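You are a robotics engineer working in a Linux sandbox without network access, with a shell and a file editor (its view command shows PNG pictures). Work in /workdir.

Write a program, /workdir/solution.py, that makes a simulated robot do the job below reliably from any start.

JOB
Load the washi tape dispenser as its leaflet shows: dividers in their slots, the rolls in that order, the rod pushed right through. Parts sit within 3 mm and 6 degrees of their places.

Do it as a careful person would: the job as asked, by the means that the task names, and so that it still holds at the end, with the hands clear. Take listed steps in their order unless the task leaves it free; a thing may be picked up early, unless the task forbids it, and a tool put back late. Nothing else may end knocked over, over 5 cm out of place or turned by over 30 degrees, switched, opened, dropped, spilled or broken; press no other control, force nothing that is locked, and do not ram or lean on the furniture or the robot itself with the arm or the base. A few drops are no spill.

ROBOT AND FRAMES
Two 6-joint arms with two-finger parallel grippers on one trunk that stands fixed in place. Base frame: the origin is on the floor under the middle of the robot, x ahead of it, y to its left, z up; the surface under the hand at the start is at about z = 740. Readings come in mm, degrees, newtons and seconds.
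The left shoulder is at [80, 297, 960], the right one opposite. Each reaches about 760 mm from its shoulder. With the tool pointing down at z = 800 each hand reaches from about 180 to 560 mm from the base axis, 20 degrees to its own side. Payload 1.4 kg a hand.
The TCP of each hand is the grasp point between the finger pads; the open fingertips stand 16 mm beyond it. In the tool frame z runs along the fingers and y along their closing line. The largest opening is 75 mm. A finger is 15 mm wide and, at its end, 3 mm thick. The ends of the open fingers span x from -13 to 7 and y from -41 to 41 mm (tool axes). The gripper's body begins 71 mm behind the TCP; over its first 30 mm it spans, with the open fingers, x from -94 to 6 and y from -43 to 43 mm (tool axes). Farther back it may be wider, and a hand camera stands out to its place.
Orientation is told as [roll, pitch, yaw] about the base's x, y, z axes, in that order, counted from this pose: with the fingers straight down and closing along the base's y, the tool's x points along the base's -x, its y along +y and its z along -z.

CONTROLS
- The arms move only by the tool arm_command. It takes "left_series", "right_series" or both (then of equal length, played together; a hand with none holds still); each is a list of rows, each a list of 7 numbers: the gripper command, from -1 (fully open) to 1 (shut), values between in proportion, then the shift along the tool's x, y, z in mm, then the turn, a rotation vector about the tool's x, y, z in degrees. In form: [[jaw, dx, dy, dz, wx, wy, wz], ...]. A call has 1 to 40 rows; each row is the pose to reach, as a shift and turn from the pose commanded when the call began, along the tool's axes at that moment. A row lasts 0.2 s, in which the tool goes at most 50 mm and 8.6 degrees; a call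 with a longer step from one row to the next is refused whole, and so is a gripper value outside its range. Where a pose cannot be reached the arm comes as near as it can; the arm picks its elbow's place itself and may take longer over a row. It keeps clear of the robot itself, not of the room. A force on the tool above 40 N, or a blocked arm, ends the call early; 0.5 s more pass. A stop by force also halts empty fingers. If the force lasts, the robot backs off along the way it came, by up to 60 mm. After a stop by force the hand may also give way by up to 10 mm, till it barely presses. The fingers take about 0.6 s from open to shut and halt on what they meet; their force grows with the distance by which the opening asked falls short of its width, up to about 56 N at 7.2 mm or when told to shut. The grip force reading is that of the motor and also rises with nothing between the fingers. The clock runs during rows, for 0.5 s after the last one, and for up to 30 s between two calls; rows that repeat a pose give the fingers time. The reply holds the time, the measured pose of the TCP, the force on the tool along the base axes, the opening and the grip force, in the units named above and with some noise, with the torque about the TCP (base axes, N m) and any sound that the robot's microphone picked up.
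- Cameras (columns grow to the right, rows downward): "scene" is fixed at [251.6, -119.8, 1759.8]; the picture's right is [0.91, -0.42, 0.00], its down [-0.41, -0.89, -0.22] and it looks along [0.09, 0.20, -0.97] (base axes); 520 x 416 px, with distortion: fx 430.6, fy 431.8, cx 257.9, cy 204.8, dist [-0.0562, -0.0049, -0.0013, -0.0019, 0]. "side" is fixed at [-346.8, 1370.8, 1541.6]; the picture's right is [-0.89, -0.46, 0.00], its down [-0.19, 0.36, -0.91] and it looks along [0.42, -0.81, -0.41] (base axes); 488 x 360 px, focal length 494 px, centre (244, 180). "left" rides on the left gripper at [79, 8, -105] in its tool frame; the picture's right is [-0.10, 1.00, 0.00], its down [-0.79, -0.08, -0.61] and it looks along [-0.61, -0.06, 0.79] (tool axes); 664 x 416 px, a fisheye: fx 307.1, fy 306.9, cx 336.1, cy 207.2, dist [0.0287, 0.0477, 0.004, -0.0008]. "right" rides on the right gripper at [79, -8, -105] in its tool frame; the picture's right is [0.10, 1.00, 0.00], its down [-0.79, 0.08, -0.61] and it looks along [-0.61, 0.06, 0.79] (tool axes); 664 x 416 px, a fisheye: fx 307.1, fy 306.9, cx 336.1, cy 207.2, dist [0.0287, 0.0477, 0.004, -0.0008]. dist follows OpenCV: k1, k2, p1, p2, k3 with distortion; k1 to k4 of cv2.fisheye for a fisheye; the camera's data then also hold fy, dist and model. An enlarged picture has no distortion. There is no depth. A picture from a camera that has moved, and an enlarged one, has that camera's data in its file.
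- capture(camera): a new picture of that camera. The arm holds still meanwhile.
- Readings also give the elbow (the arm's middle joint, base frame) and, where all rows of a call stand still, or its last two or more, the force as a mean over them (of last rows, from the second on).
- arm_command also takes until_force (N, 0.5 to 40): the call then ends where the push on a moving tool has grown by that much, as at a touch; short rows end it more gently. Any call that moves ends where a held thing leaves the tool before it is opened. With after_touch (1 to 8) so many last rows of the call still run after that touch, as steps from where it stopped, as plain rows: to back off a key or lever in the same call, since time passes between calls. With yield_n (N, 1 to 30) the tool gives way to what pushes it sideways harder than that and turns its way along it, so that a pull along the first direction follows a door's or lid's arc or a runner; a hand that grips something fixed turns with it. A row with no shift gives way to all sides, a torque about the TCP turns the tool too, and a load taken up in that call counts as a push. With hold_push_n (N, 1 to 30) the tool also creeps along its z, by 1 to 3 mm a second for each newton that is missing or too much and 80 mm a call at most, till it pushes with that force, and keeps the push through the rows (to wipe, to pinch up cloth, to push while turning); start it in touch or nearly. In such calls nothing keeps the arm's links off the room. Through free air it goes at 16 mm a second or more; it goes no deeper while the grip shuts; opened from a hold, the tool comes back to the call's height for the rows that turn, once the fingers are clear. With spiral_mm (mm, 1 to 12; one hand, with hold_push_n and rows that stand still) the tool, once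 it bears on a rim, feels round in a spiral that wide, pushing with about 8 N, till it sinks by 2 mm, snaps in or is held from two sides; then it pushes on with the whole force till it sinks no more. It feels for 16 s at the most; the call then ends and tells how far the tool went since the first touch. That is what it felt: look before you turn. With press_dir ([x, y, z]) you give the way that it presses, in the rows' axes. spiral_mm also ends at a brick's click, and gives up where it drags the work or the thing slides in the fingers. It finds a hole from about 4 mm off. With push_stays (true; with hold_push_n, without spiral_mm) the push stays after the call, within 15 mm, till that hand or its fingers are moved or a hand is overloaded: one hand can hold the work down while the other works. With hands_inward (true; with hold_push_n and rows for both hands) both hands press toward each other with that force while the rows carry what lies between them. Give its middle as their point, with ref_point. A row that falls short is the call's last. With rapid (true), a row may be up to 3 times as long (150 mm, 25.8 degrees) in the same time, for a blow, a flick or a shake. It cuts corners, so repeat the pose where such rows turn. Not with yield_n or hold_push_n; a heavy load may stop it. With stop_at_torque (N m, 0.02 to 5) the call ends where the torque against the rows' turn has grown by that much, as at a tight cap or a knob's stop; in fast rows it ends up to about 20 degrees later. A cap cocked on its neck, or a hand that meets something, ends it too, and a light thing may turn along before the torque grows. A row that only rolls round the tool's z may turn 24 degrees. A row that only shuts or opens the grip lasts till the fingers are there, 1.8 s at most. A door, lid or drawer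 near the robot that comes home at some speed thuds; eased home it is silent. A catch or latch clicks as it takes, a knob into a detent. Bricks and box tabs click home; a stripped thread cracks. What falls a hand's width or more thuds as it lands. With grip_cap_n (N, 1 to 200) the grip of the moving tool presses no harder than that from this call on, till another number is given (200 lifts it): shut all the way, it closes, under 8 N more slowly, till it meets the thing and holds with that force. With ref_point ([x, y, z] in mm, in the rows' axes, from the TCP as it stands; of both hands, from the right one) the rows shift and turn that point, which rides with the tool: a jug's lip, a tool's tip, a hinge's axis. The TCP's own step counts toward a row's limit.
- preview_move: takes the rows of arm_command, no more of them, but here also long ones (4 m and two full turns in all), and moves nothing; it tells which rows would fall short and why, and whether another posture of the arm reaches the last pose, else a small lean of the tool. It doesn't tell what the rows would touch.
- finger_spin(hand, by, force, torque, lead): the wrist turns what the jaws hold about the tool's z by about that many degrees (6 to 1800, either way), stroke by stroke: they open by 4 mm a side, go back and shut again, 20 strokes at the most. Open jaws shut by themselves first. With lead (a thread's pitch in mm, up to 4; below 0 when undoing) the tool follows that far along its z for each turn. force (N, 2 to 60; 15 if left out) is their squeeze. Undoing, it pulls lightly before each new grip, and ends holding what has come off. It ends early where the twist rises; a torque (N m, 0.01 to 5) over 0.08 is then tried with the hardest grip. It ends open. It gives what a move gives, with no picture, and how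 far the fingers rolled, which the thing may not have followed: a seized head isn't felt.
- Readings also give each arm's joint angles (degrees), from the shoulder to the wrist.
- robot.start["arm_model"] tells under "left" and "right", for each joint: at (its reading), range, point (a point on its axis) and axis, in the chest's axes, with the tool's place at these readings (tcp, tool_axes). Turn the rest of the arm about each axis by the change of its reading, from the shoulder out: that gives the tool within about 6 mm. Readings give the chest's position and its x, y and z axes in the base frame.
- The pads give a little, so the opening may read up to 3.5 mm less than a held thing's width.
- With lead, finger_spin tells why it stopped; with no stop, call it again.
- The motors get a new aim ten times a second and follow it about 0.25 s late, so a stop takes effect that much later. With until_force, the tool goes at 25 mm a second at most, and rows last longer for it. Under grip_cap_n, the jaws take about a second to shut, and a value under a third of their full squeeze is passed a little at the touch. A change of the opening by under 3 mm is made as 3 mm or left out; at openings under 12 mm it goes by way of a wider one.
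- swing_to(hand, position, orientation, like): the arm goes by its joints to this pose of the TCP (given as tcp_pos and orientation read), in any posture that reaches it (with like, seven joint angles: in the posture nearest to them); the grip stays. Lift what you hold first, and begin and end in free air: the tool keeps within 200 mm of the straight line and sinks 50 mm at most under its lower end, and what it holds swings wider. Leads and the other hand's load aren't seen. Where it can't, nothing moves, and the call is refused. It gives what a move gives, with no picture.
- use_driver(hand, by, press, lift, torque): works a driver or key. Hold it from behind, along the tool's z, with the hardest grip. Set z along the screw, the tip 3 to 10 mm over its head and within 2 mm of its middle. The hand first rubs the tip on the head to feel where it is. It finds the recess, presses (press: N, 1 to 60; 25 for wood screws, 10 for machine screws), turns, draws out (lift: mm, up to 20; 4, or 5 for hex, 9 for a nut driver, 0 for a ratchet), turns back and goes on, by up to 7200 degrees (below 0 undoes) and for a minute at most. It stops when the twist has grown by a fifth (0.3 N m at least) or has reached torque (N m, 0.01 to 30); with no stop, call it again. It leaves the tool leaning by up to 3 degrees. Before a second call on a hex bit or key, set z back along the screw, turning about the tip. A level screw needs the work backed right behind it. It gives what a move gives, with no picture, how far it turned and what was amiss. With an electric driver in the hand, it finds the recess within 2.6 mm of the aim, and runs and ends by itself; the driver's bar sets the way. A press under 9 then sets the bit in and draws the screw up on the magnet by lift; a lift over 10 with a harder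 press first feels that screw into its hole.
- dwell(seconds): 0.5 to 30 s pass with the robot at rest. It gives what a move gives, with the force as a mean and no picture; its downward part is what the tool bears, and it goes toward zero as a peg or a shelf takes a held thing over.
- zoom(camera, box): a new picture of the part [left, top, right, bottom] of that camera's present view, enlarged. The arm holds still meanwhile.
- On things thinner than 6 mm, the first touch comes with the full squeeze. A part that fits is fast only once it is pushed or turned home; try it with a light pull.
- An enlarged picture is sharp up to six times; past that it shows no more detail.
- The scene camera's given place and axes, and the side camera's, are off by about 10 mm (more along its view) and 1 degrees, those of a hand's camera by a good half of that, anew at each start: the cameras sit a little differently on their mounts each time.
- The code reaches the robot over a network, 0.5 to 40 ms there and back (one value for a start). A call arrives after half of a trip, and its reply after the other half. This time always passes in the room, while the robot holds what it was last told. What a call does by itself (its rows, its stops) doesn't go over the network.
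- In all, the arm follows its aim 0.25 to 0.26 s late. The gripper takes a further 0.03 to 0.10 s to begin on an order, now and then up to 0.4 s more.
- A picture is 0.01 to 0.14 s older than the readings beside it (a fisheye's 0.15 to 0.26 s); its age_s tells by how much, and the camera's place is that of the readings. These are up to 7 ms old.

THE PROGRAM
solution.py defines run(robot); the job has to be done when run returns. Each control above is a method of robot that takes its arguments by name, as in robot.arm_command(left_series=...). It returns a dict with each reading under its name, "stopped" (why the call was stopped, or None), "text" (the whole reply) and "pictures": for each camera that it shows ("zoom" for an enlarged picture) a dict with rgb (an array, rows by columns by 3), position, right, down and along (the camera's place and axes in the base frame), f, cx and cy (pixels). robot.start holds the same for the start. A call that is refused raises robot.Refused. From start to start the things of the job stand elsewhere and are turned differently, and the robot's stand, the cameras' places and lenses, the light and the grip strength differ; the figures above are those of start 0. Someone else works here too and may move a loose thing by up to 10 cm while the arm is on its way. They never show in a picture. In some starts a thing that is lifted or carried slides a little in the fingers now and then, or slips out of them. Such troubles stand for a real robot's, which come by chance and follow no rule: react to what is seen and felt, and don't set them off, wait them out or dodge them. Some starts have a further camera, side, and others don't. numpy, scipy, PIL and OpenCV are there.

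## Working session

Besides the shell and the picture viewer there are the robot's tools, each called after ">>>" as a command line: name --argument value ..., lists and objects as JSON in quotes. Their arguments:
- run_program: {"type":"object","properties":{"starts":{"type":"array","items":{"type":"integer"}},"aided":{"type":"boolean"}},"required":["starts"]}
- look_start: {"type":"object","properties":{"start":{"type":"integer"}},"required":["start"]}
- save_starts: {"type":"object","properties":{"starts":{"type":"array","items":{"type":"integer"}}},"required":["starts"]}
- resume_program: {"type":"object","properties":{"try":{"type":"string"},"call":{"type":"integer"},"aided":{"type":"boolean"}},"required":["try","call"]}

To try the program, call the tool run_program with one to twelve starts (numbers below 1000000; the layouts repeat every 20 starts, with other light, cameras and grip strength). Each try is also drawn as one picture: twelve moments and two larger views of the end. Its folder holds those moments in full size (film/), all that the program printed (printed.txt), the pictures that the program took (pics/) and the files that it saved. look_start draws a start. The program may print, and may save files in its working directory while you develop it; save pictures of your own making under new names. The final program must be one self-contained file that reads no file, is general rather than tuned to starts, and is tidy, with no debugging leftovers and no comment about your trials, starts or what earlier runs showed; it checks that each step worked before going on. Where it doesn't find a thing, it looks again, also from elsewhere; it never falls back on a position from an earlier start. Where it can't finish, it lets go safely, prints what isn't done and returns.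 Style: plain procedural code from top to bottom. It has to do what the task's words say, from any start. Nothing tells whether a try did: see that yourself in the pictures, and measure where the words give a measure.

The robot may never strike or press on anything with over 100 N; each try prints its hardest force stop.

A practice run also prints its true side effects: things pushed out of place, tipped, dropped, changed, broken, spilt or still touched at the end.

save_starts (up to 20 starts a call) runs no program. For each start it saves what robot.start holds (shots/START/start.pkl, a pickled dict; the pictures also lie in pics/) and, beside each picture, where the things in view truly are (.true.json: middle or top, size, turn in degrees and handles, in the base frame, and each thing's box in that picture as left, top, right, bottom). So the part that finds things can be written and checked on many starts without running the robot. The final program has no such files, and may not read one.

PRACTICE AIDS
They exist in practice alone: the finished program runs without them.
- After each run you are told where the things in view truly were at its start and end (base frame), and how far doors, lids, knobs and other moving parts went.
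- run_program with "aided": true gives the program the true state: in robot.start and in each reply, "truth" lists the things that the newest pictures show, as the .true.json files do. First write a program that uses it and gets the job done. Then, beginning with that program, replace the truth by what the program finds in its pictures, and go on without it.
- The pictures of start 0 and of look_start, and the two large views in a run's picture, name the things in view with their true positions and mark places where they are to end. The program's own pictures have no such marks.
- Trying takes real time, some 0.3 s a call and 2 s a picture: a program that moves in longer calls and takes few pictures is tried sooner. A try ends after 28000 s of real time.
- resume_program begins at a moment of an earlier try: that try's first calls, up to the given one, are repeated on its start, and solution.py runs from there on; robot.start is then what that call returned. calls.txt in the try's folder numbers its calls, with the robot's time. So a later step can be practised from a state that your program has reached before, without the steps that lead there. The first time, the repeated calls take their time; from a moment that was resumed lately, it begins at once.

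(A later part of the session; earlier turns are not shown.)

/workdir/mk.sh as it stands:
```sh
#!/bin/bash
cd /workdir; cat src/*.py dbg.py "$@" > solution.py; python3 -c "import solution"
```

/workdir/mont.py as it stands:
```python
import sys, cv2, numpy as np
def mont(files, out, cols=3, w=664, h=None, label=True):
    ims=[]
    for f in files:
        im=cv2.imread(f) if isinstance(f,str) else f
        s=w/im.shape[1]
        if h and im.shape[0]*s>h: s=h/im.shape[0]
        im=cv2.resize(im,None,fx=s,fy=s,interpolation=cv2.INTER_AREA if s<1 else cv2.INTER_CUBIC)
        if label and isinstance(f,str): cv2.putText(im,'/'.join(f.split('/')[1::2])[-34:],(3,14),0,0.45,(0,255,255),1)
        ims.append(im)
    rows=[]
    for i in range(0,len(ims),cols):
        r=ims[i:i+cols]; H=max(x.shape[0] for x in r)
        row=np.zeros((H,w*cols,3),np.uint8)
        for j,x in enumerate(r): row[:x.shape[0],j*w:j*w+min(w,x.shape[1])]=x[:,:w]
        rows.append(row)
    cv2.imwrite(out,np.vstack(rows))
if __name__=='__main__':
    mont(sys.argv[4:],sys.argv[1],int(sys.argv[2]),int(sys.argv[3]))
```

>>> run_program --starts '[87,88,89,90,91,92,93,94,95,96,97,98]'

```text
start 87: the program ran to its end; ended at 542 s after 510 calls; force stops 0; side effects: none; picture: runs/034_start87/film.png
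truly, at the start (base frame, mm): wooden divider middle [384.0, -254.0, 772.0], turned -90.0 degrees; wooden divider middle [384.0, -294.0, 772.0], turned -90.0 degrees; wooden divider middle [384.0, -334.0, 772.0], turned -90.0 degrees; pink washi roll middle [354.0, 142.0, 771.0], turned 0.0 degrees; yellow washi roll middle [354.0, 246.0, 771.0], turned 0.0 degrees; green washi roll middle [354.0, 90.0, 771.0], turned 0.0 degrees; blue washi roll middle [354.0, 194.0, 771.0], turned 0.0 degrees; knobbed rod middle [249.0, -291.0, 766.0], turned 1.0 degrees; tape dispenser middle [350.0, -34.0, 776.0], turned -90.0 degrees; tape project board middle [334.0, -54.0, 753.0], turned -90.0 degrees; dispenser leaflet middle [658.0, -118.0, 873.0], turned -77.0 degrees
truly, at the end (base frame, mm): wooden divider middle [370.0, -11.0, 780.0], turned -91.0 degrees; wooden divider middle [369.0, -39.0, 780.0], turned -91.0 degrees; wooden divider middle [369.0, -68.0, 780.0], turned -91.0 degrees; pink washi roll middle [369.0, 5.0, 785.0], turned -1.0 degrees; yellow washi roll middle [369.0, -25.0, 785.0], turned -2.0 degrees; green washi roll middle [369.0, -53.0, 785.0], turned -1.0 degrees; blue washi roll middle [368.0, -84.0, 785.0], turned 179.0 degrees; knobbed rod middle [368.0, -51.0, 785.0], turned -1.0 degrees; tape dispenser middle [355.0, -39.0, 776.0], turned -91.0 degrees; tape project board middle [335.0, -55.0, 753.0], turned -90.0 degrees; dispenser leaflet middle [658.0, -118.0, 873.0], turned -77.0 degrees
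Done: the dispenser holds its dividers, the rolls pink, yellow, green, blue and the rod.

start 88: the program ran to its end; ended at 588 s after 556 calls; force stops 0; side effects: none; picture: runs/034_start88/film.png
truly, at the start (base frame, mm): wooden divider middle [434.0, -304.0, 772.0], turned -90.0 degrees; wooden divider middle [434.0, -344.0, 772.0], turned -90.0 degrees; wooden divider middle [434.0, -384.0, 772.0], turned -90.0 degrees; pink washi roll middle [404.0, 92.0, 771.0], turned 0.0 degrees; yellow washi roll middle [404.0, 196.0, 771.0], turned 0.0 degrees; green washi roll middle [404.0, 40.0, 771.0], turned 0.0 degrees; blue washi roll middle [404.0, 144.0, 771.0], turned 0.0 degrees; knobbed rod middle [299.0, -341.0, 766.0], turned 1.0 degrees; tape project board middle [384.0, -104.0, 753.0], turned -90.0 degrees; tape dispenser middle [400.0, -84.0, 776.0], turned -90.0 degrees; painting cloth middle [611.0, 407.0, 760.0], its own corners [[593.0, 404.0, 741.0], [552.0, 326.0, 747.0], [656.0, 377.0, 741.0], [706.0, 513.0, 758.0]], 29% lying open; address label middle [587.0, 632.0, 815.0], turned -90.0 degrees; dispenser leaflet middle [706.0, -65.0, 873.0], turned -88.0 degrees; label feeder middle [625.0, 632.0, 777.0], turned -90.0 degrees
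truly, at the end (base frame, mm): wooden divider middle [421.0, -59.0, 780.0], turned -91.0 degrees; wooden divider middle [421.0, -87.0, 780.0], turned -91.0 degrees; wooden divider middle [420.0, -116.0, 780.0], turned -91.0 degrees; pink washi roll middle [421.0, -44.0, 785.0], turned -1.0 degrees; yellow washi roll middle [421.0, -72.0, 785.0], turned 178.0 degrees; green washi roll middle [420.0, -101.0, 785.0], turned -2.0 degrees; blue washi roll middle [419.0, -130.0, 785.0], turned -1.0 degrees; knobbed rod middle [420.0, -100.0, 785.0], turned -1.0 degrees; tape project board middle [385.0, -105.0, 753.0], turned -90.0 degrees; tape dispenser middle [406.0, -87.0, 776.0], turned -91.0 degrees; painting cloth middle [611.0, 407.0, 760.0], its own corners [[593.0, 404.0, 741.0], [552.0, 326.0, 747.0], [656.0, 377.0, 741.0], [706.0, 513.0, 758.0]], 29% lying open; address label middle [587.0, 632.0, 815.0], turned -90.0 degrees; dispenser leaflet middle [706.0, -65.0, 873.0], turned -88.0 degrees; label feeder middle [625.0, 632.0, 777.0], turned -90.0 degrees
Done: the dispenser holds its dividers, the rolls pink, yellow, green, blue and the rod.

start 89: the program ran to its end; ended at 535 s after 506 calls; force stops 0; side effects: none; picture: runs/034_start89/film.png
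truly, at the start (base frame, mm): wooden divider middle [484.0, -154.0, 772.0], turned -90.0 degrees; wooden divider middle [484.0, -194.0, 772.0], turned -90.0 degrees; wooden divider middle [484.0, -234.0, 772.0], turned -90.0 degrees; pink washi roll middle [454.0, 242.0, 771.0], turned 0.0 degrees; yellow washi roll middle [454.0, 346.0, 771.0], turned 0.0 degrees; green washi roll middle [454.0, 190.0, 771.0], turned 0.0 degrees; blue washi roll middle [454.0, 294.0, 771.0], turned 0.0 degrees; knobbed rod middle [349.0, -191.0, 766.0], turned 1.0 degrees; tape dispenser middle [450.0, 66.0, 776.0], turned -90.0 degrees; tape project board middle [434.0, 46.0, 753.0], turned -90.0 degrees; dispenser leaflet middle [766.0, 92.0, 873.0], turned -90.0 degrees
truly, at the end (base frame, mm): wooden divider middle [470.0, 32.0, 780.0], turned -92.0 degrees; wooden divider middle [472.0, 90.0, 780.0], turned -91.0 degrees; wooden divider middle [471.0, 61.0, 780.0], turned -92.0 degrees; pink washi roll middle [472.0, 104.0, 785.0], turned -1.0 degrees; yellow washi roll middle [471.0, 75.0, 785.0], turned -1.0 degrees; green washi roll middle [471.0, 46.0, 785.0], turned -2.0 degrees; blue washi roll middle [470.0, 18.0, 785.0], turned 179.0 degrees; knobbed rod middle [470.0, 48.0, 785.0], turned 179.0 degrees; tape dispenser middle [457.0, 61.0, 776.0], turned -91.0 degrees; tape project board middle [436.0, 45.0, 753.0], turned -90.0 degrees; dispenser leaflet middle [766.0, 92.0, 873.0], turned -90.0 degrees
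Done: the dispenser holds its dividers, the rolls pink, yellow, green, blue and the rod.

start 90: the program ran to its end; ended at 587 s after 532 calls; force stops 0; side effects: none; picture: runs/034_start90/film.png
truly, at the start (base frame, mm): wooden divider middle [384.0, -254.0, 772.0], turned -90.0 degrees; wooden divider middle [384.0, -294.0, 772.0], turned -90.0 degrees; wooden divider middle [384.0, -334.0, 772.0], turned -90.0 degrees; pink washi roll middle [354.0, 142.0, 771.0], turned 0.0 degrees; yellow washi roll middle [354.0, 246.0, 771.0], turned 0.0 degrees; green washi roll middle [354.0, 90.0, 771.0], turned 0.0 degrees; blue washi roll middle [354.0, 194.0, 771.0], turned 0.0 degrees; knobbed rod middle [249.0, -291.0, 766.0], turned 1.0 degrees; tape dispenser middle [350.0, -34.0, 776.0], turned -90.0 degrees; tape project board middle [334.0, -54.0, 753.0], turned -90.0 degrees; dispenser leaflet middle [659.0, 31.0, 873.0], turned -105.0 degrees
truly, at the end (base frame, mm): wooden divider middle [369.0, -42.0, 780.0], turned -91.0 degrees; wooden divider middle [370.0, -13.0, 780.0], turned -91.0 degrees; wooden divider middle [369.0, -70.0, 780.0], turned -91.0 degrees; pink washi roll middle [370.0, 2.0, 785.0], turned -1.0 degrees; yellow washi roll middle [369.0, -26.0, 785.0], turned -1.0 degrees; green washi roll middle [369.0, -56.0, 785.0], turned -2.0 degrees; blue washi roll middle [368.0, -83.0, 785.0], turned -2.0 degrees; knobbed rod middle [368.0, -54.0, 785.0], turned -2.0 degrees; tape dispenser middle [355.0, -41.0, 776.0], turned -91.0 degrees; tape project board middle [335.0, -56.0, 753.0], turned -90.0 degrees; dispenser leaflet middle [659.0, 31.0, 873.0], turned -105.0 degrees
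Setting the divider failed: stopped in row 4 (right hand): the held thing left the tool; the commanded pose is now the measured one.
Setting the divider failed: the divider is not where it was.
Done: the dispenser holds its dividers, the rolls pink, yellow, green, blue and the rod.

start 91: the program ran to its end; ended at 545 s after 526 calls; force stops 0; side effects: none; picture: runs/034_start91/film.png
truly, at the start (base frame, mm): wooden divider middle [384.0, -154.0, 772.0], turned -90.0 degrees; wooden divider middle [384.0, -194.0, 772.0], turned -90.0 degrees; wooden divider middle [384.0, -234.0, 772.0], turned -90.0 degrees; pink washi roll middle [354.0, 242.0, 771.0], turned 0.0 degrees; yellow washi roll middle [354.0, 346.0, 771.0], turned 0.0 degrees; green washi roll middle [354.0, 190.0, 771.0], turned 0.0 degrees; blue washi roll middle [354.0, 294.0, 771.0], turned 0.0 degrees; knobbed rod middle [249.0, -191.0, 766.0], turned 1.0 degrees; tape dispenser middle [350.0, 66.0, 776.0], turned -90.0 degrees; tape project board middle [334.0, 46.0, 753.0], turned -90.0 degrees; dispenser leaflet middle [627.0, 141.0, 873.0], turned -96.0 degrees
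truly, at the end (base frame, mm): wooden divider middle [370.0, 91.0, 780.0], turned -92.0 degrees; wooden divider middle [370.0, 62.0, 780.0], turned -92.0 degrees; wooden divider middle [369.0, 32.0, 780.0], turned -92.0 degrees; pink washi roll middle [371.0, 104.0, 785.0], turned -1.0 degrees; yellow washi roll middle [371.0, 74.0, 785.0], turned -2.0 degrees; green washi roll middle [369.0, 46.0, 785.0], turned 178.0 degrees; blue washi roll middle [368.0, 17.0, 785.0], turned 178.0 degrees; knobbed rod middle [369.0, 49.0, 785.0], turned -2.0 degrees; tape dispenser middle [356.0, 62.0, 776.0], turned -92.0 degrees; tape project board middle [335.0, 45.0, 753.0], turned -90.0 degrees; dispenser leaflet middle [627.0, 141.0, 873.0], turned -96.0 degrees
Done: the dispenser holds its dividers, the rolls pink, yellow, green, blue and the rod.

start 92: the program ran to its end; ended at 557 s after 490 calls; force stops 0; side effects: none; picture: runs/034_start92/film.png
truly, at the start (base frame, mm): wooden divider middle [484.0, -254.0, 772.0], turned -90.0 degrees; wooden divider middle [484.0, -294.0, 772.0], turned -90.0 degrees; wooden divider middle [484.0, -334.0, 772.0], turned -90.0 degrees; pink washi roll middle [454.0, 142.0, 771.0], turned 0.0 degrees; yellow washi roll middle [454.0, 246.0, 771.0], turned 0.0 degrees; green washi roll middle [454.0, 90.0, 771.0], turned 0.0 degrees; blue washi roll middle [454.0, 194.0, 771.0], turned 0.0 degrees; knobbed rod middle [349.0, -291.0, 766.0], turned 1.0 degrees; tape project board middle [434.0, -54.0, 753.0], turned -90.0 degrees; tape dispenser middle [450.0, -34.0, 776.0], turned -90.0 degrees; dispenser leaflet middle [716.0, -25.0, 873.0], turned -86.0 degrees; painting cloth middle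 [661.0, 457.0, 760.0], its own corners [[643.0, 454.0, 741.0], [602.0, 376.0, 747.0], [706.0, 427.0, 741.0], [756.0, 563.0, 758.0]], 29% lying open
truly, at the end (base frame, mm): wooden divider middle [470.0, -12.0, 780.0], turned -91.0 degrees; wooden divider middle [469.0, -41.0, 780.0], turned -91.0 degrees; wooden divider middle [469.0, -70.0, 780.0], turned -91.0 degrees; pink washi roll middle [470.0, 3.0, 785.0], turned -2.0 degrees; yellow washi roll middle [470.0, -26.0, 785.0], turned -1.0 degrees; green washi roll middle [469.0, -55.0, 785.0], turned -1.0 degrees; blue washi roll middle [468.0, -84.0, 785.0], turned -1.0 degrees; knobbed rod middle [469.0, -53.0, 785.0], turned -1.0 degrees; tape project board middle [435.0, -56.0, 753.0], turned -90.0 degrees; tape dispenser middle [455.0, -40.0, 776.0], turned -91.0 degrees; dispenser leaflet middle [716.0, -25.0, 873.0], turned -86.0 degrees
Done: the dispenser holds its dividers, the rolls pink, yellow, green, blue and the rod.

start 93: the program ran to its end; ended at 615 s after 551 calls; force stops 0; side effects: none; picture: runs/034_start93/film.png
truly, at the start (base frame, mm): wooden divider middle [534.0, -204.0, 772.0], turned -90.0 degrees; wooden divider middle [534.0, -244.0, 772.0], turned -90.0 degrees; wooden divider middle [534.0, -284.0, 772.0], turned -90.0 degrees; pink washi roll middle [504.0, 192.0, 771.0], turned 0.0 degrees; yellow washi roll middle [504.0, 296.0, 771.0], turned 0.0 degrees; green washi roll middle [504.0, 140.0, 771.0], turned 0.0 degrees; blue washi roll middle [504.0, 244.0, 771.0], turned 0.0 degrees; knobbed rod middle [399.0, -241.0, 766.0], turned 1.0 degrees
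truly, at the end (base frame, mm): wooden divider middle [520.0, 38.0, 780.0], turned -93.0 degrees; wooden divider middle [517.0, -20.0, 780.0], turned -93.0 degrees; wooden divider middle [518.0, 8.0, 780.0], turned -93.0 degrees; pink washi roll middle [520.0, 52.0, 785.0], turned 177.0 degrees; yellow washi roll middle [518.0, 22.0, 785.0], turned -3.0 degrees; green washi roll middle [517.0, -6.0, 785.0], turned -3.0 degrees; blue washi roll middle [516.0, -35.0, 785.0], turned -3.0 degrees; knobbed rod middle [517.0, -4.0, 785.0], turned -3.0 degrees
Done: the dispenser holds its dividers, the rolls pink, yellow, green, blue and the rod.

start 94: the program ran to its end; ended at 558 s after 510 calls; force stops 0; side effects: none; picture: runs/034_start94/film.png
truly, at the start (base frame, mm): wooden divider middle [484.0, -154.0, 772.0], turned -90.0 degrees; wooden divider middle [484.0, -194.0, 772.0], turned -90.0 degrees; wooden divider middle [484.0, -234.0, 772.0], turned -90.0 degrees; pink washi roll middle [454.0, 242.0, 771.0], turned 0.0 degrees; yellow washi roll middle [454.0, 346.0, 771.0], turned 0.0 degrees; green washi roll middle [454.0, 190.0, 771.0], turned 0.0 degrees; blue washi roll middle [454.0, 294.0, 771.0], turned 0.0 degrees; knobbed rod middle [349.0, -191.0, 766.0], turned 1.0 degrees; tape dispenser middle [450.0, 66.0, 776.0], turned -90.0 degrees; tape project board middle [434.0, 46.0, 753.0], turned -90.0 degrees; dispenser leaflet middle [731.0, 153.0, 873.0], turned -94.0 degrees
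truly, at the end (base frame, mm): wooden divider middle [471.0, 90.0, 780.0], turned -91.0 degrees; wooden divider middle [469.0, 32.0, 780.0], turned -91.0 degrees; wooden divider middle [470.0, 61.0, 780.0], turned -91.0 degrees; pink washi roll middle [471.0, 104.0, 785.0], turned 178.0 degrees; yellow washi roll middle [470.0, 75.0, 785.0], turned 178.0 degrees; green washi roll middle [470.0, 47.0, 785.0], turned -1.0 degrees; blue washi roll middle [468.0, 18.0, 785.0], turned 179.0 degrees; knobbed rod middle [469.0, 49.0, 785.0], turned 179.0 degrees; tape dispenser middle [456.0, 61.0, 776.0], turned -91.0 degrees; tape project board middle [435.0, 45.0, 753.0], turned -90.0 degrees; dispenser leaflet middle [731.0, 153.0, 873.0], turned -94.0 degrees
Done: the dispenser holds its dividers, the rolls pink, yellow, green, blue and the rod.

start 95: the program ran to its end; ended at 802 s after 705 calls; force stops 0; side effects: none; picture: runs/034_start95/film.png
truly, at the start (base frame, mm): wooden divider middle [384.0, -154.0, 772.0], turned -90.0 degrees; wooden divider middle [384.0, -194.0, 772.0], turned -90.0 degrees; wooden divider middle [384.0, -234.0, 772.0], turned -90.0 degrees; pink washi roll middle [354.0, 242.0, 771.0], turned 0.0 degrees; yellow washi roll middle [354.0, 346.0, 771.0], turned 0.0 degrees; green washi roll middle [354.0, 190.0, 771.0], turned 0.0 degrees; blue washi roll middle [354.0, 294.0, 771.0], turned 0.0 degrees; knobbed rod middle [249.0, -191.0, 766.0], turned 1.0 degrees; tape dispenser middle [350.0, 66.0, 776.0], turned -90.0 degrees; tape project board middle [334.0, 46.0, 753.0], turned -90.0 degrees; dispenser leaflet middle [648.0, 142.0, 873.0], turned -85.0 degrees
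truly, at the end (base frame, mm): wooden divider middle [373.0, 61.0, 780.0], turned -92.0 degrees; wooden divider middle [374.0, 90.0, 780.0], turned -92.0 degrees; wooden divider middle [372.0, 33.0, 780.0], turned -92.0 degrees; pink washi roll middle [375.0, 105.0, 785.0], turned 178.0 degrees; yellow washi roll middle [374.0, 76.0, 785.0], turned -2.0 degrees; green washi roll middle [373.0, 47.0, 785.0], turned 178.0 degrees; blue washi roll middle [372.0, 19.0, 785.0], turned 178.0 degrees; knobbed rod middle [373.0, 49.0, 785.0], turned 178.0 degrees; tape project board middle [336.0, 45.0, 753.0], turned -90.0 degrees; tape dispenser middle [359.0, 62.0, 776.0], turned -92.0 degrees; dispenser leaflet middle [648.0, 142.0, 873.0], turned -85.0 degrees
Setting the divider failed: the fingers do not get round the divider.
Setting the divider failed: the fingers do not get round the divider.
Done: the dispenser holds its dividers, the rolls pink, yellow, green, blue and the rod.

start 96: the program ran to its end; ended at 584 s after 533 calls; force stops 0; side effects: none; picture: runs/034_start96/film.png
truly, at the start (base frame, mm): wooden divider middle [384.0, -104.0, 772.0], turned -90.0 degrees; wooden divider middle [384.0, -144.0, 772.0], turned -90.0 degrees; wooden divider middle [384.0, -184.0, 772.0], turned -90.0 degrees; pink washi roll middle [354.0, 292.0, 771.0], turned 0.0 degrees; yellow washi roll middle [354.0, 396.0, 771.0], turned 0.0 degrees; green washi roll middle [354.0, 240.0, 771.0], turned 0.0 degrees; blue washi roll middle [354.0, 344.0, 771.0], turned 0.0 degrees; knobbed rod middle [249.0, -141.0, 766.0], turned 1.0 degrees; tape dispenser middle [350.0, 116.0, 776.0], turned -90.0 degrees; tape project board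 middle [334.0, 96.0, 753.0], turned -90.0 degrees; dispenser leaflet middle [644.0, 177.0, 873.0], turned -76.0 degrees
truly, at the end (base frame, mm): wooden divider middle [372.0, 111.0, 780.0], turned -92.0 degrees; wooden divider middle [373.0, 139.0, 780.0], turned -92.0 degrees; wooden divider middle [371.0, 82.0, 780.0], turned -92.0 degrees; pink washi roll middle [373.0, 154.0, 785.0], turned 178.0 degrees; yellow washi roll middle [372.0, 124.0, 785.0], turned -2.0 degrees; green washi roll middle [372.0, 96.0, 785.0], turned -2.0 degrees; blue washi roll middle [370.0, 68.0, 785.0], turned 178.0 degrees; knobbed rod middle [371.0, 98.0, 785.0], turned 178.0 degrees; tape dispenser middle [358.0, 111.0, 776.0], turned -92.0 degrees; tape project board middle [336.0, 95.0, 753.0], turned -90.0 degrees; dispenser leaflet middle [644.0, 177.0, 873.0], turned -76.0 degrees
Done: the dispenser holds its dividers, the rolls pink, yellow, green, blue and the rod.

start 97: the program ran to its end; ended at 660 s after 631 calls; force stops 0; side effects: none; picture: runs/034_start97/film.png
truly, at the start (base frame, mm): wooden divider middle [434.0, -204.0, 772.0], turned -90.0 degrees; wooden divider middle [434.0, -244.0, 772.0], turned -90.0 degrees; wooden divider middle [434.0, -284.0, 772.0], turned -90.0 degrees; pink washi roll middle [404.0, 192.0, 771.0], turned 0.0 degrees; yellow washi roll middle [404.0, 296.0, 771.0], turned 0.0 degrees; green washi roll middle [404.0, 140.0, 771.0], turned 0.0 degrees; blue washi roll middle [404.0, 244.0, 771.0], turned 0.0 degrees; knobbed rod middle [299.0, -241.0, 766.0], turned 1.0 degrees; tape dispenser middle [400.0, 16.0, 776.0], turned -90.0 degrees; tape project board middle [384.0, -4.0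, 753.0], turned -90.0 degrees; dispenser leaflet middle [673.0, -108.0, 873.0], turned -80.0 degrees; painting cloth middle [611.0, 507.0, 760.0], its own corners [[593.0, 504.0, 741.0], [552.0, 426.0, 747.0], [656.0, 477.0, 741.0], [705.0, 613.0, 758.0]], 29% lying open
truly, at the end (base frame, mm): wooden divider middle [424.0, 38.0, 780.0], turned -91.0 degrees; wooden divider middle [423.0, -19.0, 780.0], turned -91.0 degrees; wooden divider middle [424.0, 10.0, 780.0], turned -91.0 degrees; pink washi roll middle [424.0, 53.0, 785.0], turned -1.0 degrees; yellow washi roll middle [424.0, 24.0, 785.0], turned -2.0 degrees; green washi roll middle [423.0, -5.0, 785.0], turned -1.0 degrees; blue washi roll middle [422.0, -34.0, 785.0], turned -2.0 degrees; knobbed rod middle [423.0, -3.0, 785.0], turned 179.0 degrees; tape project board middle [386.0, -5.0, 753.0], turned -90.0 degrees; tape dispenser middle [409.0, 10.0, 776.0], turned -91.0 degrees; dispenser leaflet middle [673.0, -108.0, 873.0], turned -80.0 degrees; painting cloth middle [611.0, 507.0, 760.0], its own corners [[593.0, 504.0, 741.0], [552.0, 426.0, 747.0], [656.0, 477.0, 741.0], [705.0, 613.0, 758.0]], 29% lying open
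Done: the dispenser holds its dividers, the rolls pink, yellow, green, blue and the rod.

start 98: the program ran to its end; ended at 578 s after 566 calls; force stops 0; side effects: none; picture: runs/034_start98/film.png
truly, at the start (base frame, mm): wooden divider middle [484.0, -154.0, 772.0], turned -90.0 degrees; wooden divider middle [484.0, -194.0, 772.0], turned -90.0 degrees; wooden divider middle [484.0, -234.0, 772.0], turned -90.0 degrees; pink washi roll middle [454.0, 242.0, 771.0], turned 0.0 degrees; yellow washi roll middle [454.0, 346.0, 771.0], turned 0.0 degrees; green washi roll middle [454.0, 190.0, 771.0], turned 0.0 degrees; blue washi roll middle [454.0, 294.0, 771.0], turned 0.0 degrees; knobbed rod middle [349.0, -191.0, 766.0], turned 1.0 degrees; tape dispenser middle [450.0, 66.0, 776.0], turned -90.0 degrees; tape project board middle [434.0, 46.0, 753.0], turned -90.0 degrees
truly, at the end (base frame, mm): wooden divider middle [471.0, 90.0, 780.0], turned -92.0 degrees; wooden divider middle [469.0, 32.0, 780.0], turned -92.0 degrees; wooden divider middle [470.0, 61.0, 780.0], turned -92.0 degrees; pink washi roll middle [471.0, 105.0, 785.0], turned -3.0 degrees; yellow washi roll middle [470.0, 75.0, 785.0], turned -2.0 degrees; green washi roll middle [469.0, 46.0, 785.0], turned -2.0 degrees; blue washi roll middle [468.0, 19.0, 785.0], turned -2.0 degrees; knobbed rod middle [469.0, 48.0, 785.0], turned -177.0 degrees; tape dispenser middle [455.0, 61.0, 776.0], turned -92.0 degrees; tape project board middle [435.0, 45.0, 753.0], turned -90.0 degrees
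Done: the dispenser holds its dividers, the rolls pink, yellow, green, blue and the rod.
```

```bash
cd /workdir && cp solution.py final_v1.py && rm -rf src_v7 && cp -r src src_v7 && awk 'NR>=18 && NR<=75 {printf "%s ", $0; if (NR%4==1) print ""}' runs/034_start90/calls.txt; echo; grep -n "" runs/034_start90/printed.txt | head
```

```text
18 23.4 s capture 19 24.4 s arm_command 20 24.4 s zoom 21 28.1 s arm_command 
22 28.1 s zoom 23 29.5 s capture 24 29.6 s zoom 25 29.8 s zoom 
26 30.1 s zoom 27 31.4 s arm_command 28 31.4 s zoom 29 34.3 s arm_command 
30 35.2 s arm_command 31 35.3 s zoom 32 36.9 s arm_command 33 36.9 s zoom 
34 38.7 s arm_command 35 38.7 s zoom 36 40.5 s arm_command 37 41.8 s arm_command 
38 43.2 s arm_command 39 44.5 s arm_command 40 47.8 s arm_command 41 51.1 s arm_command 
42 52.1 s arm_command 43 52.1 s zoom 44 56.4 s arm_command 45 56.4 s zoom 
46 60.8 s arm_command 47 60.8 s zoom 48 62.2 s zoom 49 65.1 s arm_command 
50 65.1 s zoom 51 67.7 s arm_command 52 68.6 s arm_command 53 68.6 s zoom 
54 72.2 s arm_command 55 75.6 s arm_command 56 78.5 s arm_command 57 78.5 s zoom 
58 80.8 s arm_command 59 80.8 s zoom 60 85.1 s arm_command 61 85.1 s zoom 
62 86.5 s zoom 63 91.0 s arm_command 64 91.0 s zoom 65 95.5 s arm_command 
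66 95.5 s zoom 67 96.9 s capture 68 96.9 s zoom 69 97.2 s zoom 
70 97.5 s zoom 71 98.8 s arm_command 72 98.8 s zoom 73 101.7 s arm_command 
74 102.7 s arm_command 75 102.7 s zoom 
1:Setting the divider failed: stopped in row 4 (right hand): the held thing left the tool; the commanded pose is now the measured one.
2:Setting the divider failed: the divider is not where it was.
3:Done: the dispenser holds its dividers, the rolls pink, yellow, green, blue and the rod.
```

View /workdir/runs/034_start90/film.png

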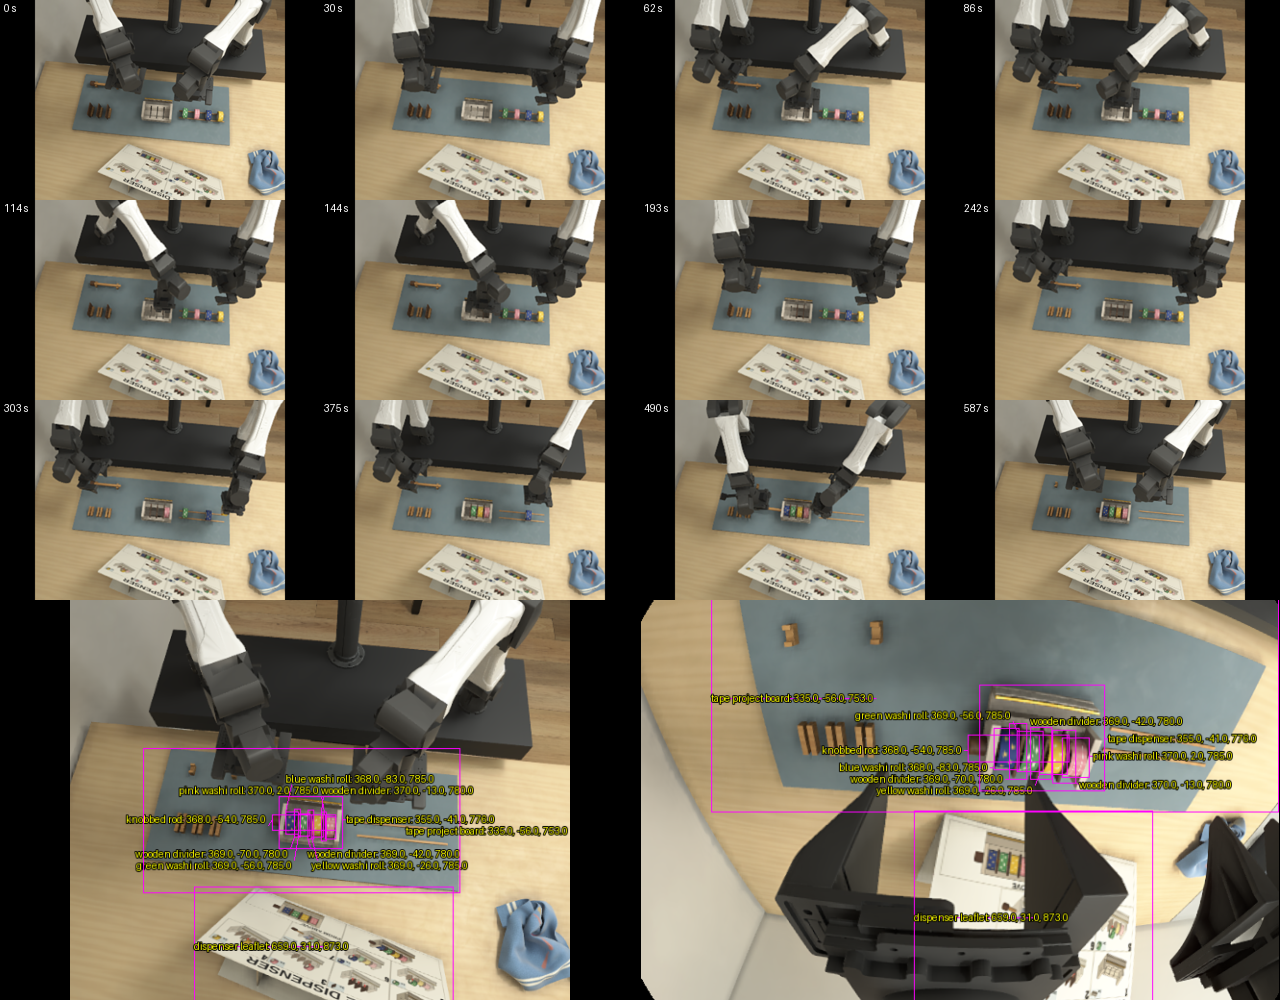

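```bash
cd /workdir && d=runs/034_start90/pics; e=runs/034_start95; grep -n "" $e/calls.txt | awk '{print $2,$4}' | tr '\n' ' ' | sed 's/arm_command/a/g; s/zoom/z/g; s/capture/C/g' | cut -c1-1900; python3 mont.py /tmp/a.png 4 380 $d/031_zoom.png $d/033_zoom.png $d/035_zoom.png $d/075_zoom.png
```

```text
1.4 a 1.4 z 3.5 a 3.5 z 3.7 C 5.1 a 5.1 C 5.2 z 37.2 a 37.2 C 37.3 z 41.7 a 41.8 z 46.3 a 46.3 z 48.6 a 48.6 z 50.9 a 51.0 z 55.4 a 55.4 C 56.4 a 56.5 z 59.9 a 59.9 z 61.2 C 61.3 z 61.6 z 61.9 z 63.2 a 63.2 z 66.1 a 67.1 a 67.1 z 68.5 a 68.6 z 70.6 a 70.6 z 71.8 a 71.8 z 73.2 a 73.2 z 75.2 a 76.8 a 78.1 a 81.8 a 81.9 z 83.4 z 83.7 z 86.4 a 86.5 z 86.8 z 89.9 a 89.9 z 90.2 z 91.7 a 91.7 z 92.0 z 93.6 a 94.8 a 95.9 a 97.0 a 98.2 a 99.3 a 100.4 a 101.6 a 102.7 a 103.8 a 105.0 a 106.1 a 107.3 a 108.4 a 109.5 a 109.6 z 109.8 z 111.2 a 111.2 z 111.5 z 112.9 a 112.9 z 113.2 z 114.6 a 114.7 z 115.0 z 116.5 a 117.7 a 117.7 z 118.0 z 122.2 a 122.2 z 122.5 z 124.2 a 125.9 a 125.9 z 126.2 z 127.8 a 127.8 z 130.2 a 132.3 a 132.4 z 133.7 C 133.8 z 134.1 z 134.3 z 135.6 a 135.6 z 138.5 a 139.4 a 139.5 z 141.1 a 141.1 z 143.1 a 143.2 z 144.3 a 144.4 z 146.1 a 147.7 a 149.0 a 151.9 a 152.0 z 153.4 z 153.7 z 155.3 a 155.3 z 155.6 z 157.6 a 157.6 z 157.9 z 159.4 a 160.6 a 161.7 a 162.9 a 164.0 a 165.2 a 166.3 a 167.4 a 167.5 z 167.7 z 170.1 a 170.1 z 170.4 z 172.7 a 172.7 z 173.0 z 175.4 a 175.4 z 175.7 z 178.0 a 178.1 z 178.4 z 180.8 a 182.0 a 183.1 a 184.3 a 185.4 a 186.5 a 187.7 a 188.8 a 190.0 a 191.1 a 192.2 a 193.4 a 194.5 a 195.7 a 196.8 a 197.9 a 199.1 a 200.2 a 201.4 a 202.5 a 203.6 a 204.8 a 205.9 a 207.1 a 208.2 a 209.3 a 210.5 a 211.6 a 212.8 a 213.9 a 215.0 a 216.2 a 217.3 a 218.4 a 219.6 a 220.7 a 221.9 a 221.9 z 222.2 z 224.5 a 224.6 z 224.8 z 227.2 a 227.3 z 227.6 z 230.0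 a 230.1 z 230.3 z 232.8 a 232.8 z 233.1 z 235.5 a 235.5 z 235.8 z 238.4 a 239.5 a 239.5 z 239.8 z 242.2 a 242.3 z 242.6 z 244.9 a 244.9 z 245.2 z 247.6 a 247.7 z 247.9 z 250.5 a 251.6 a 252.8 a 253.9 a 253.9 z 254.2 z 258.4 a 258.4 z 258.7 z 260.3 a 262.1 a 262.1 z 262.4 z 264.0 a 264.1 z 267.0 a 269.1 a 269.2 z 270.5 C 270.6 z 270.9 z 271.2 z 272.5 a 272.5 z 275.5 a 276.5 a 276.5 z 278.2 a 278.2 z 280.[ WARN:0@0.006] global loadsave.cpp:275 findDecoder imread_('runs/034_start90/pics/031_zoom.png'): can't open/read file: check file path/integrity
Traceback (most recent call last):
  File "/workdir/mont.py", line 19, in <module>
    mont(sys.argv[4:],sys.argv[1],int(sys.argv[2]),int(sys.argv[3]))
    ~~~~^^^^^^^^^^^^^^^^^^^^^^^^^^^^^^^^^^^^^^^^^^^^^^^^^^^^^^^^^^^^
  File "/workdir/mont.py", line 6, in mont
    s=w/im.shape[1]
        ^^^^^^^^
AttributeError: 'NoneType' object has no attribute 'shape'
```

View /tmp/a.png

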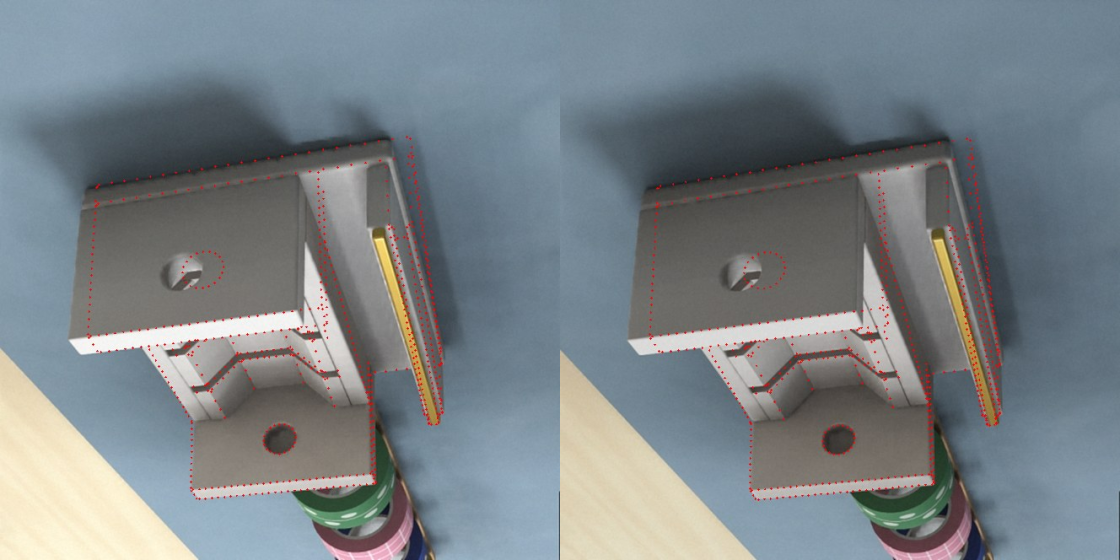

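```bash
cd /workdir && ls runs/034_start90/pics | grep png | wc -l; ls runs/034_start90/pics | grep png | head -30 | tr '\n' ' '; cat > x_div.py <<'EOF'
RECORD=True
def set_roll(rig,part): rig["seated"].append(part)
def set_rod(rig,part): pass
_strays=strays
def strays(rig,parts): return _strays(rig,parts) if len(parts)==1 else []
EOF
./mk.sh x_div.py
```

```text
276
000_left.png 000_right.png 000_scene.png 000_side.png 002_zoom.png 004_zoom.png 005_left.png 008_left.png 009_zoom.png 011_zoom.png 014_zoom.png 016_zoom.png 018_zoom.png 021_right.png 023_zoom.png 025_zoom.png 026_right.png 028_zoom.png 029_zoom.png 030_zoom.png 032_zoom.png 036_zoom.png 038_zoom.png 040_zoom.png 050_zoom.png 053_zoom.png 055_zoom.png 056_zoom.png 059_zoom.png 063_zoom.png 
```

>>> run_program --starts '[90,95,97]'

```text
start 90: the program ran to its end; ended at 172 s after 189 calls; force stops 0; side effects: none; picture: runs/035_start90/film.png
truly, at the start (base frame, mm): wooden divider middle [384.0, -254.0, 772.0], turned -90.0 degrees; wooden divider middle [384.0, -294.0, 772.0], turned -90.0 degrees; wooden divider middle [384.0, -334.0, 772.0], turned -90.0 degrees; pink washi roll middle [354.0, 142.0, 771.0], turned 0.0 degrees; yellow washi roll middle [354.0, 246.0, 771.0], turned 0.0 degrees; green washi roll middle [354.0, 90.0, 771.0], turned 0.0 degrees; blue washi roll middle [354.0, 194.0, 771.0], turned 0.0 degrees; knobbed rod middle [249.0, -291.0, 766.0], turned 1.0 degrees; tape dispenser middle [350.0, -34.0, 776.0], turned -90.0 degrees; tape project board middle [334.0, -54.0, 753.0], turned -90.0 degrees; dispenser leaflet middle [659.0, 31.0, 873.0], turned -105.0 degrees
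truly, at the end (base frame, mm): wooden divider middle [365.0, -5.0, 780.0], turned -90.0 degrees; wooden divider middle [365.0, -63.0, 780.0], turned -90.0 degrees; wooden divider middle [365.0, -34.0, 780.0], turned -90.0 degrees; pink washi roll middle [354.0, 142.0, 771.0], turned 0.0 degrees; yellow washi roll middle [354.0, 246.0, 771.0], turned 0.0 degrees; green washi roll middle [354.0, 90.0, 771.0], turned 0.0 degrees; blue washi roll middle [354.0, 194.0, 771.0], turned 0.0 degrees; knobbed rod middle [249.0, -291.0, 766.0], turned 1.0 degrees; tape dispenser middle [350.0, -34.0, 776.0], turned -90.0 degrees; tape project board middle [334.0, -54.0, 753.0], turned -90.0 degrees; dispenser leaflet middle [659.0, 31.0, 873.0], turned -105.0 degrees
Done: the dispenser holds its dividers, the rolls pink, yellow, green, blue and the rod.

start 95: the program ran to its end; ended at 226 s after 228 calls; force stops 0; side effects: none; picture: runs/035_start95/film.png
truly, at the start (base frame, mm): wooden divider middle [384.0, -154.0, 772.0], turned -90.0 degrees; wooden divider middle [384.0, -194.0, 772.0], turned -90.0 degrees; wooden divider middle [384.0, -234.0, 772.0], turned -90.0 degrees; pink washi roll middle [354.0, 242.0, 771.0], turned 0.0 degrees; yellow washi roll middle [354.0, 346.0, 771.0], turned 0.0 degrees; green washi roll middle [354.0, 190.0, 771.0], turned 0.0 degrees; blue washi roll middle [354.0, 294.0, 771.0], turned 0.0 degrees; knobbed rod middle [249.0, -191.0, 766.0], turned 1.0 degrees; tape dispenser middle [350.0, 66.0, 776.0], turned -90.0 degrees; tape project board middle [334.0, 46.0, 753.0], turned -90.0 degrees; dispenser leaflet middle [648.0, 142.0, 873.0], turned -85.0 degrees
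truly, at the end (base frame, mm): wooden divider middle [365.0, 66.0, 780.0], turned -90.0 degrees; wooden divider middle [365.0, 95.0, 780.0], turned -90.0 degrees; wooden divider middle [365.0, 37.0, 780.0], turned -90.0 degrees; pink washi roll middle [354.0, 242.0, 771.0], turned 0.0 degrees; yellow washi roll middle [354.0, 346.0, 771.0], turned 0.0 degrees; green washi roll middle [354.0, 190.0, 771.0], turned 0.0 degrees; blue washi roll middle [354.0, 294.0, 771.0], turned 0.0 degrees; knobbed rod middle [249.0, -191.0, 766.0], turned 1.0 degrees; tape dispenser middle [350.0, 66.0, 776.0], turned -90.0 degrees; tape project board middle [334.0, 46.0, 753.0], turned -90.0 degrees; dispenser leaflet middle [648.0, 142.0, 873.0], turned -85.0 degrees
Setting the divider failed: the fingers do not get round the divider.
Done: the dispenser holds its dividers, the rolls pink, yellow, green, blue and the rod.

start 97: the program ran to its end; ended at 171 s after 181 calls; force stops 0; side effects: none; picture: runs/035_start97/film.png
truly, at the start (base frame, mm): wooden divider middle [434.0, -204.0, 772.0], turned -90.0 degrees; wooden divider middle [434.0, -244.0, 772.0], turned -90.0 degrees; wooden divider middle [434.0, -284.0, 772.0], turned -90.0 degrees; pink washi roll middle [404.0, 192.0, 771.0], turned 0.0 degrees; yellow washi roll middle [404.0, 296.0, 771.0], turned 0.0 degrees; green washi roll middle [404.0, 140.0, 771.0], turned 0.0 degrees; blue washi roll middle [404.0, 244.0, 771.0], turned 0.0 degrees; knobbed rod middle [299.0, -241.0, 766.0], turned 1.0 degrees; tape dispenser middle [400.0, 16.0, 776.0], turned -90.0 degrees; tape project board middle [384.0, -4.0, 753.0], turned -90.0 degrees; dispenser leaflet middle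 [673.0, -108.0, 873.0], turned -80.0 degrees; painting cloth middle [611.0, 507.0, 760.0], its own corners [[593.0, 504.0, 741.0], [552.0, 426.0, 747.0], [656.0, 477.0, 741.0], [705.0, 613.0, 758.0]], 29% lying open
truly, at the end (base frame, mm): wooden divider middle [415.0, 16.0, 780.0], turned -90.0 degrees; wooden divider middle [415.0, 45.0, 780.0], turned -90.0 degrees; wooden divider middle [415.0, -13.0, 780.0], turned -91.0 degrees; pink washi roll middle [404.0, 192.0, 771.0], turned 0.0 degrees; yellow washi roll middle [404.0, 296.0, 771.0], turned 0.0 degrees; green washi roll middle [404.0, 140.0, 771.0], turned 0.0 degrees; blue washi roll middle [404.0, 244.0, 771.0], turned 0.0 degrees; knobbed rod middle [299.0, -241.0, 766.0], turned 1.0 degrees; tape dispenser middle [400.0, 16.0, 776.0], turned -90.0 degrees; tape project board middle [384.0, -4.0, 753.0], turned -90.0 degrees; dispenser leaflet middle [673.0, -108.0, 873.0], turned -80.0 degrees; painting cloth middle [611.0, 507.0, 760.0], its own corners [[593.0, 504.0, 741.0], [552.0, 426.0, 747.0], [656.0, 477.0, 741.0], [705.0, 613.0, 758.0]], 29% lying open
Done: the dispenser holds its dividers, the rolls pink, yellow, green, blue and the rod.
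```

```bash
cd /workdir && ./lg 95 | grep -B12 -m1 TROUBLE | cut -c1-140; echo; ./lg 90 | grep -E "^(loose|closed|spot div)" | head -12 | cut -c1-140; d=runs/034_start90/pics; e=runs/035_start95; n=$(./lg 95 | grep -B12 -m1 TROUBLE | grep ^loose | awk '{printf "'$e'/o%03d_loose.jpg\n", $NF}' | sed -n '1p;2p;3p;7p'); python3 mont.py /tmp/b.png 4 380 $d/032_zoom.png $d/036_zoom.png $d/038_zoom.png $d/040_zoom.png $n
```

```text
spot divider right 29.07 0.47 [20.25 -299.07 0.65 0.09 0. -0.16]
spot divider right 29.71 0.55 [21. -259.81 -1.17 -0.04 0. 0.01]
spot divider right 22.81 0.56 [20.81 -219.61 -0.95 -0.11 -0. 0.06]
rooms [22. 26. 28. 31. 31. 15. -1.]
 watch left 0.71 [0.1 -0.4 -0.2 -0. -0. -0.] err [4.5 -0.4 2. 0.7 -1.4 0.7] q [-11. -1. 117. 64. 56. -85.]
loose divider 0.75 [-15.21 -1.62 11.38 -0.05 3.97 -0.37] 8
loose divider 0.72 [6.68 0.67 -3.95 0.01 -1.63 -0.13] 9
loose divider 0.76 [8.76 0.42 -5.49 -0.37 -1.78 -0.16] 10
loose divider 0.77 [-7.5 0.25 3.32 0.1 1.45 0.25] 11
loose divider 0.77 [7.02 1.32 -2.24 0.02 -1.52 0.02] 12
loose divider 0.77 [-8.2 0.08 2.87 0.05 1.73 0.2] 13
loose divider 0.74 [8.22 -0.06 -3.17 -0.18 -1.67 -0.22] 14
TROUBLE the fingers do not get round the divider 39.50 43

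spot divider right 34.39 0.54 [20.92 -299.64 -0.57 -0.14 0. -0.]
spot divider right 26.10 0.58 [20.81 -259.54 -0.59 0. 0. 0.04]
spot divider right 23.72 0.69 [20.81 -219.65 -0.75 -0.37 0. 0.15]
loose divider 0.79 [2.51 -2.86 -0.12 -0.15 -0.62 -0.7] 8
loose divider 0.81 [-1.05 1.02 0.97 0.05 0.37 0.11] 9
loose divider 0.82 [-0.84 0.47 0.05 -0.07 0.81 0.12] 10
closed 3.5 53. 35.70
spot divider right 33.21 0.58 [21.07 -299.92 -1.54 -0.13 0. 0.02]
spot divider right 28.86 0.56 [20.78 -259.72 -1.32 0.01 0. 0.1]
spot divider right 15.26 0.16 [-109.59 -314.94 3.9 0.05 -0.05 -90.01]
loose divider 0.80 [1.93 -2.72 0.24 -0.81 -0.28 -0.06] 35
loose divider 0.81 [-1.61 0.15 1.12 -0.09 1.02 -0.13] 36
```

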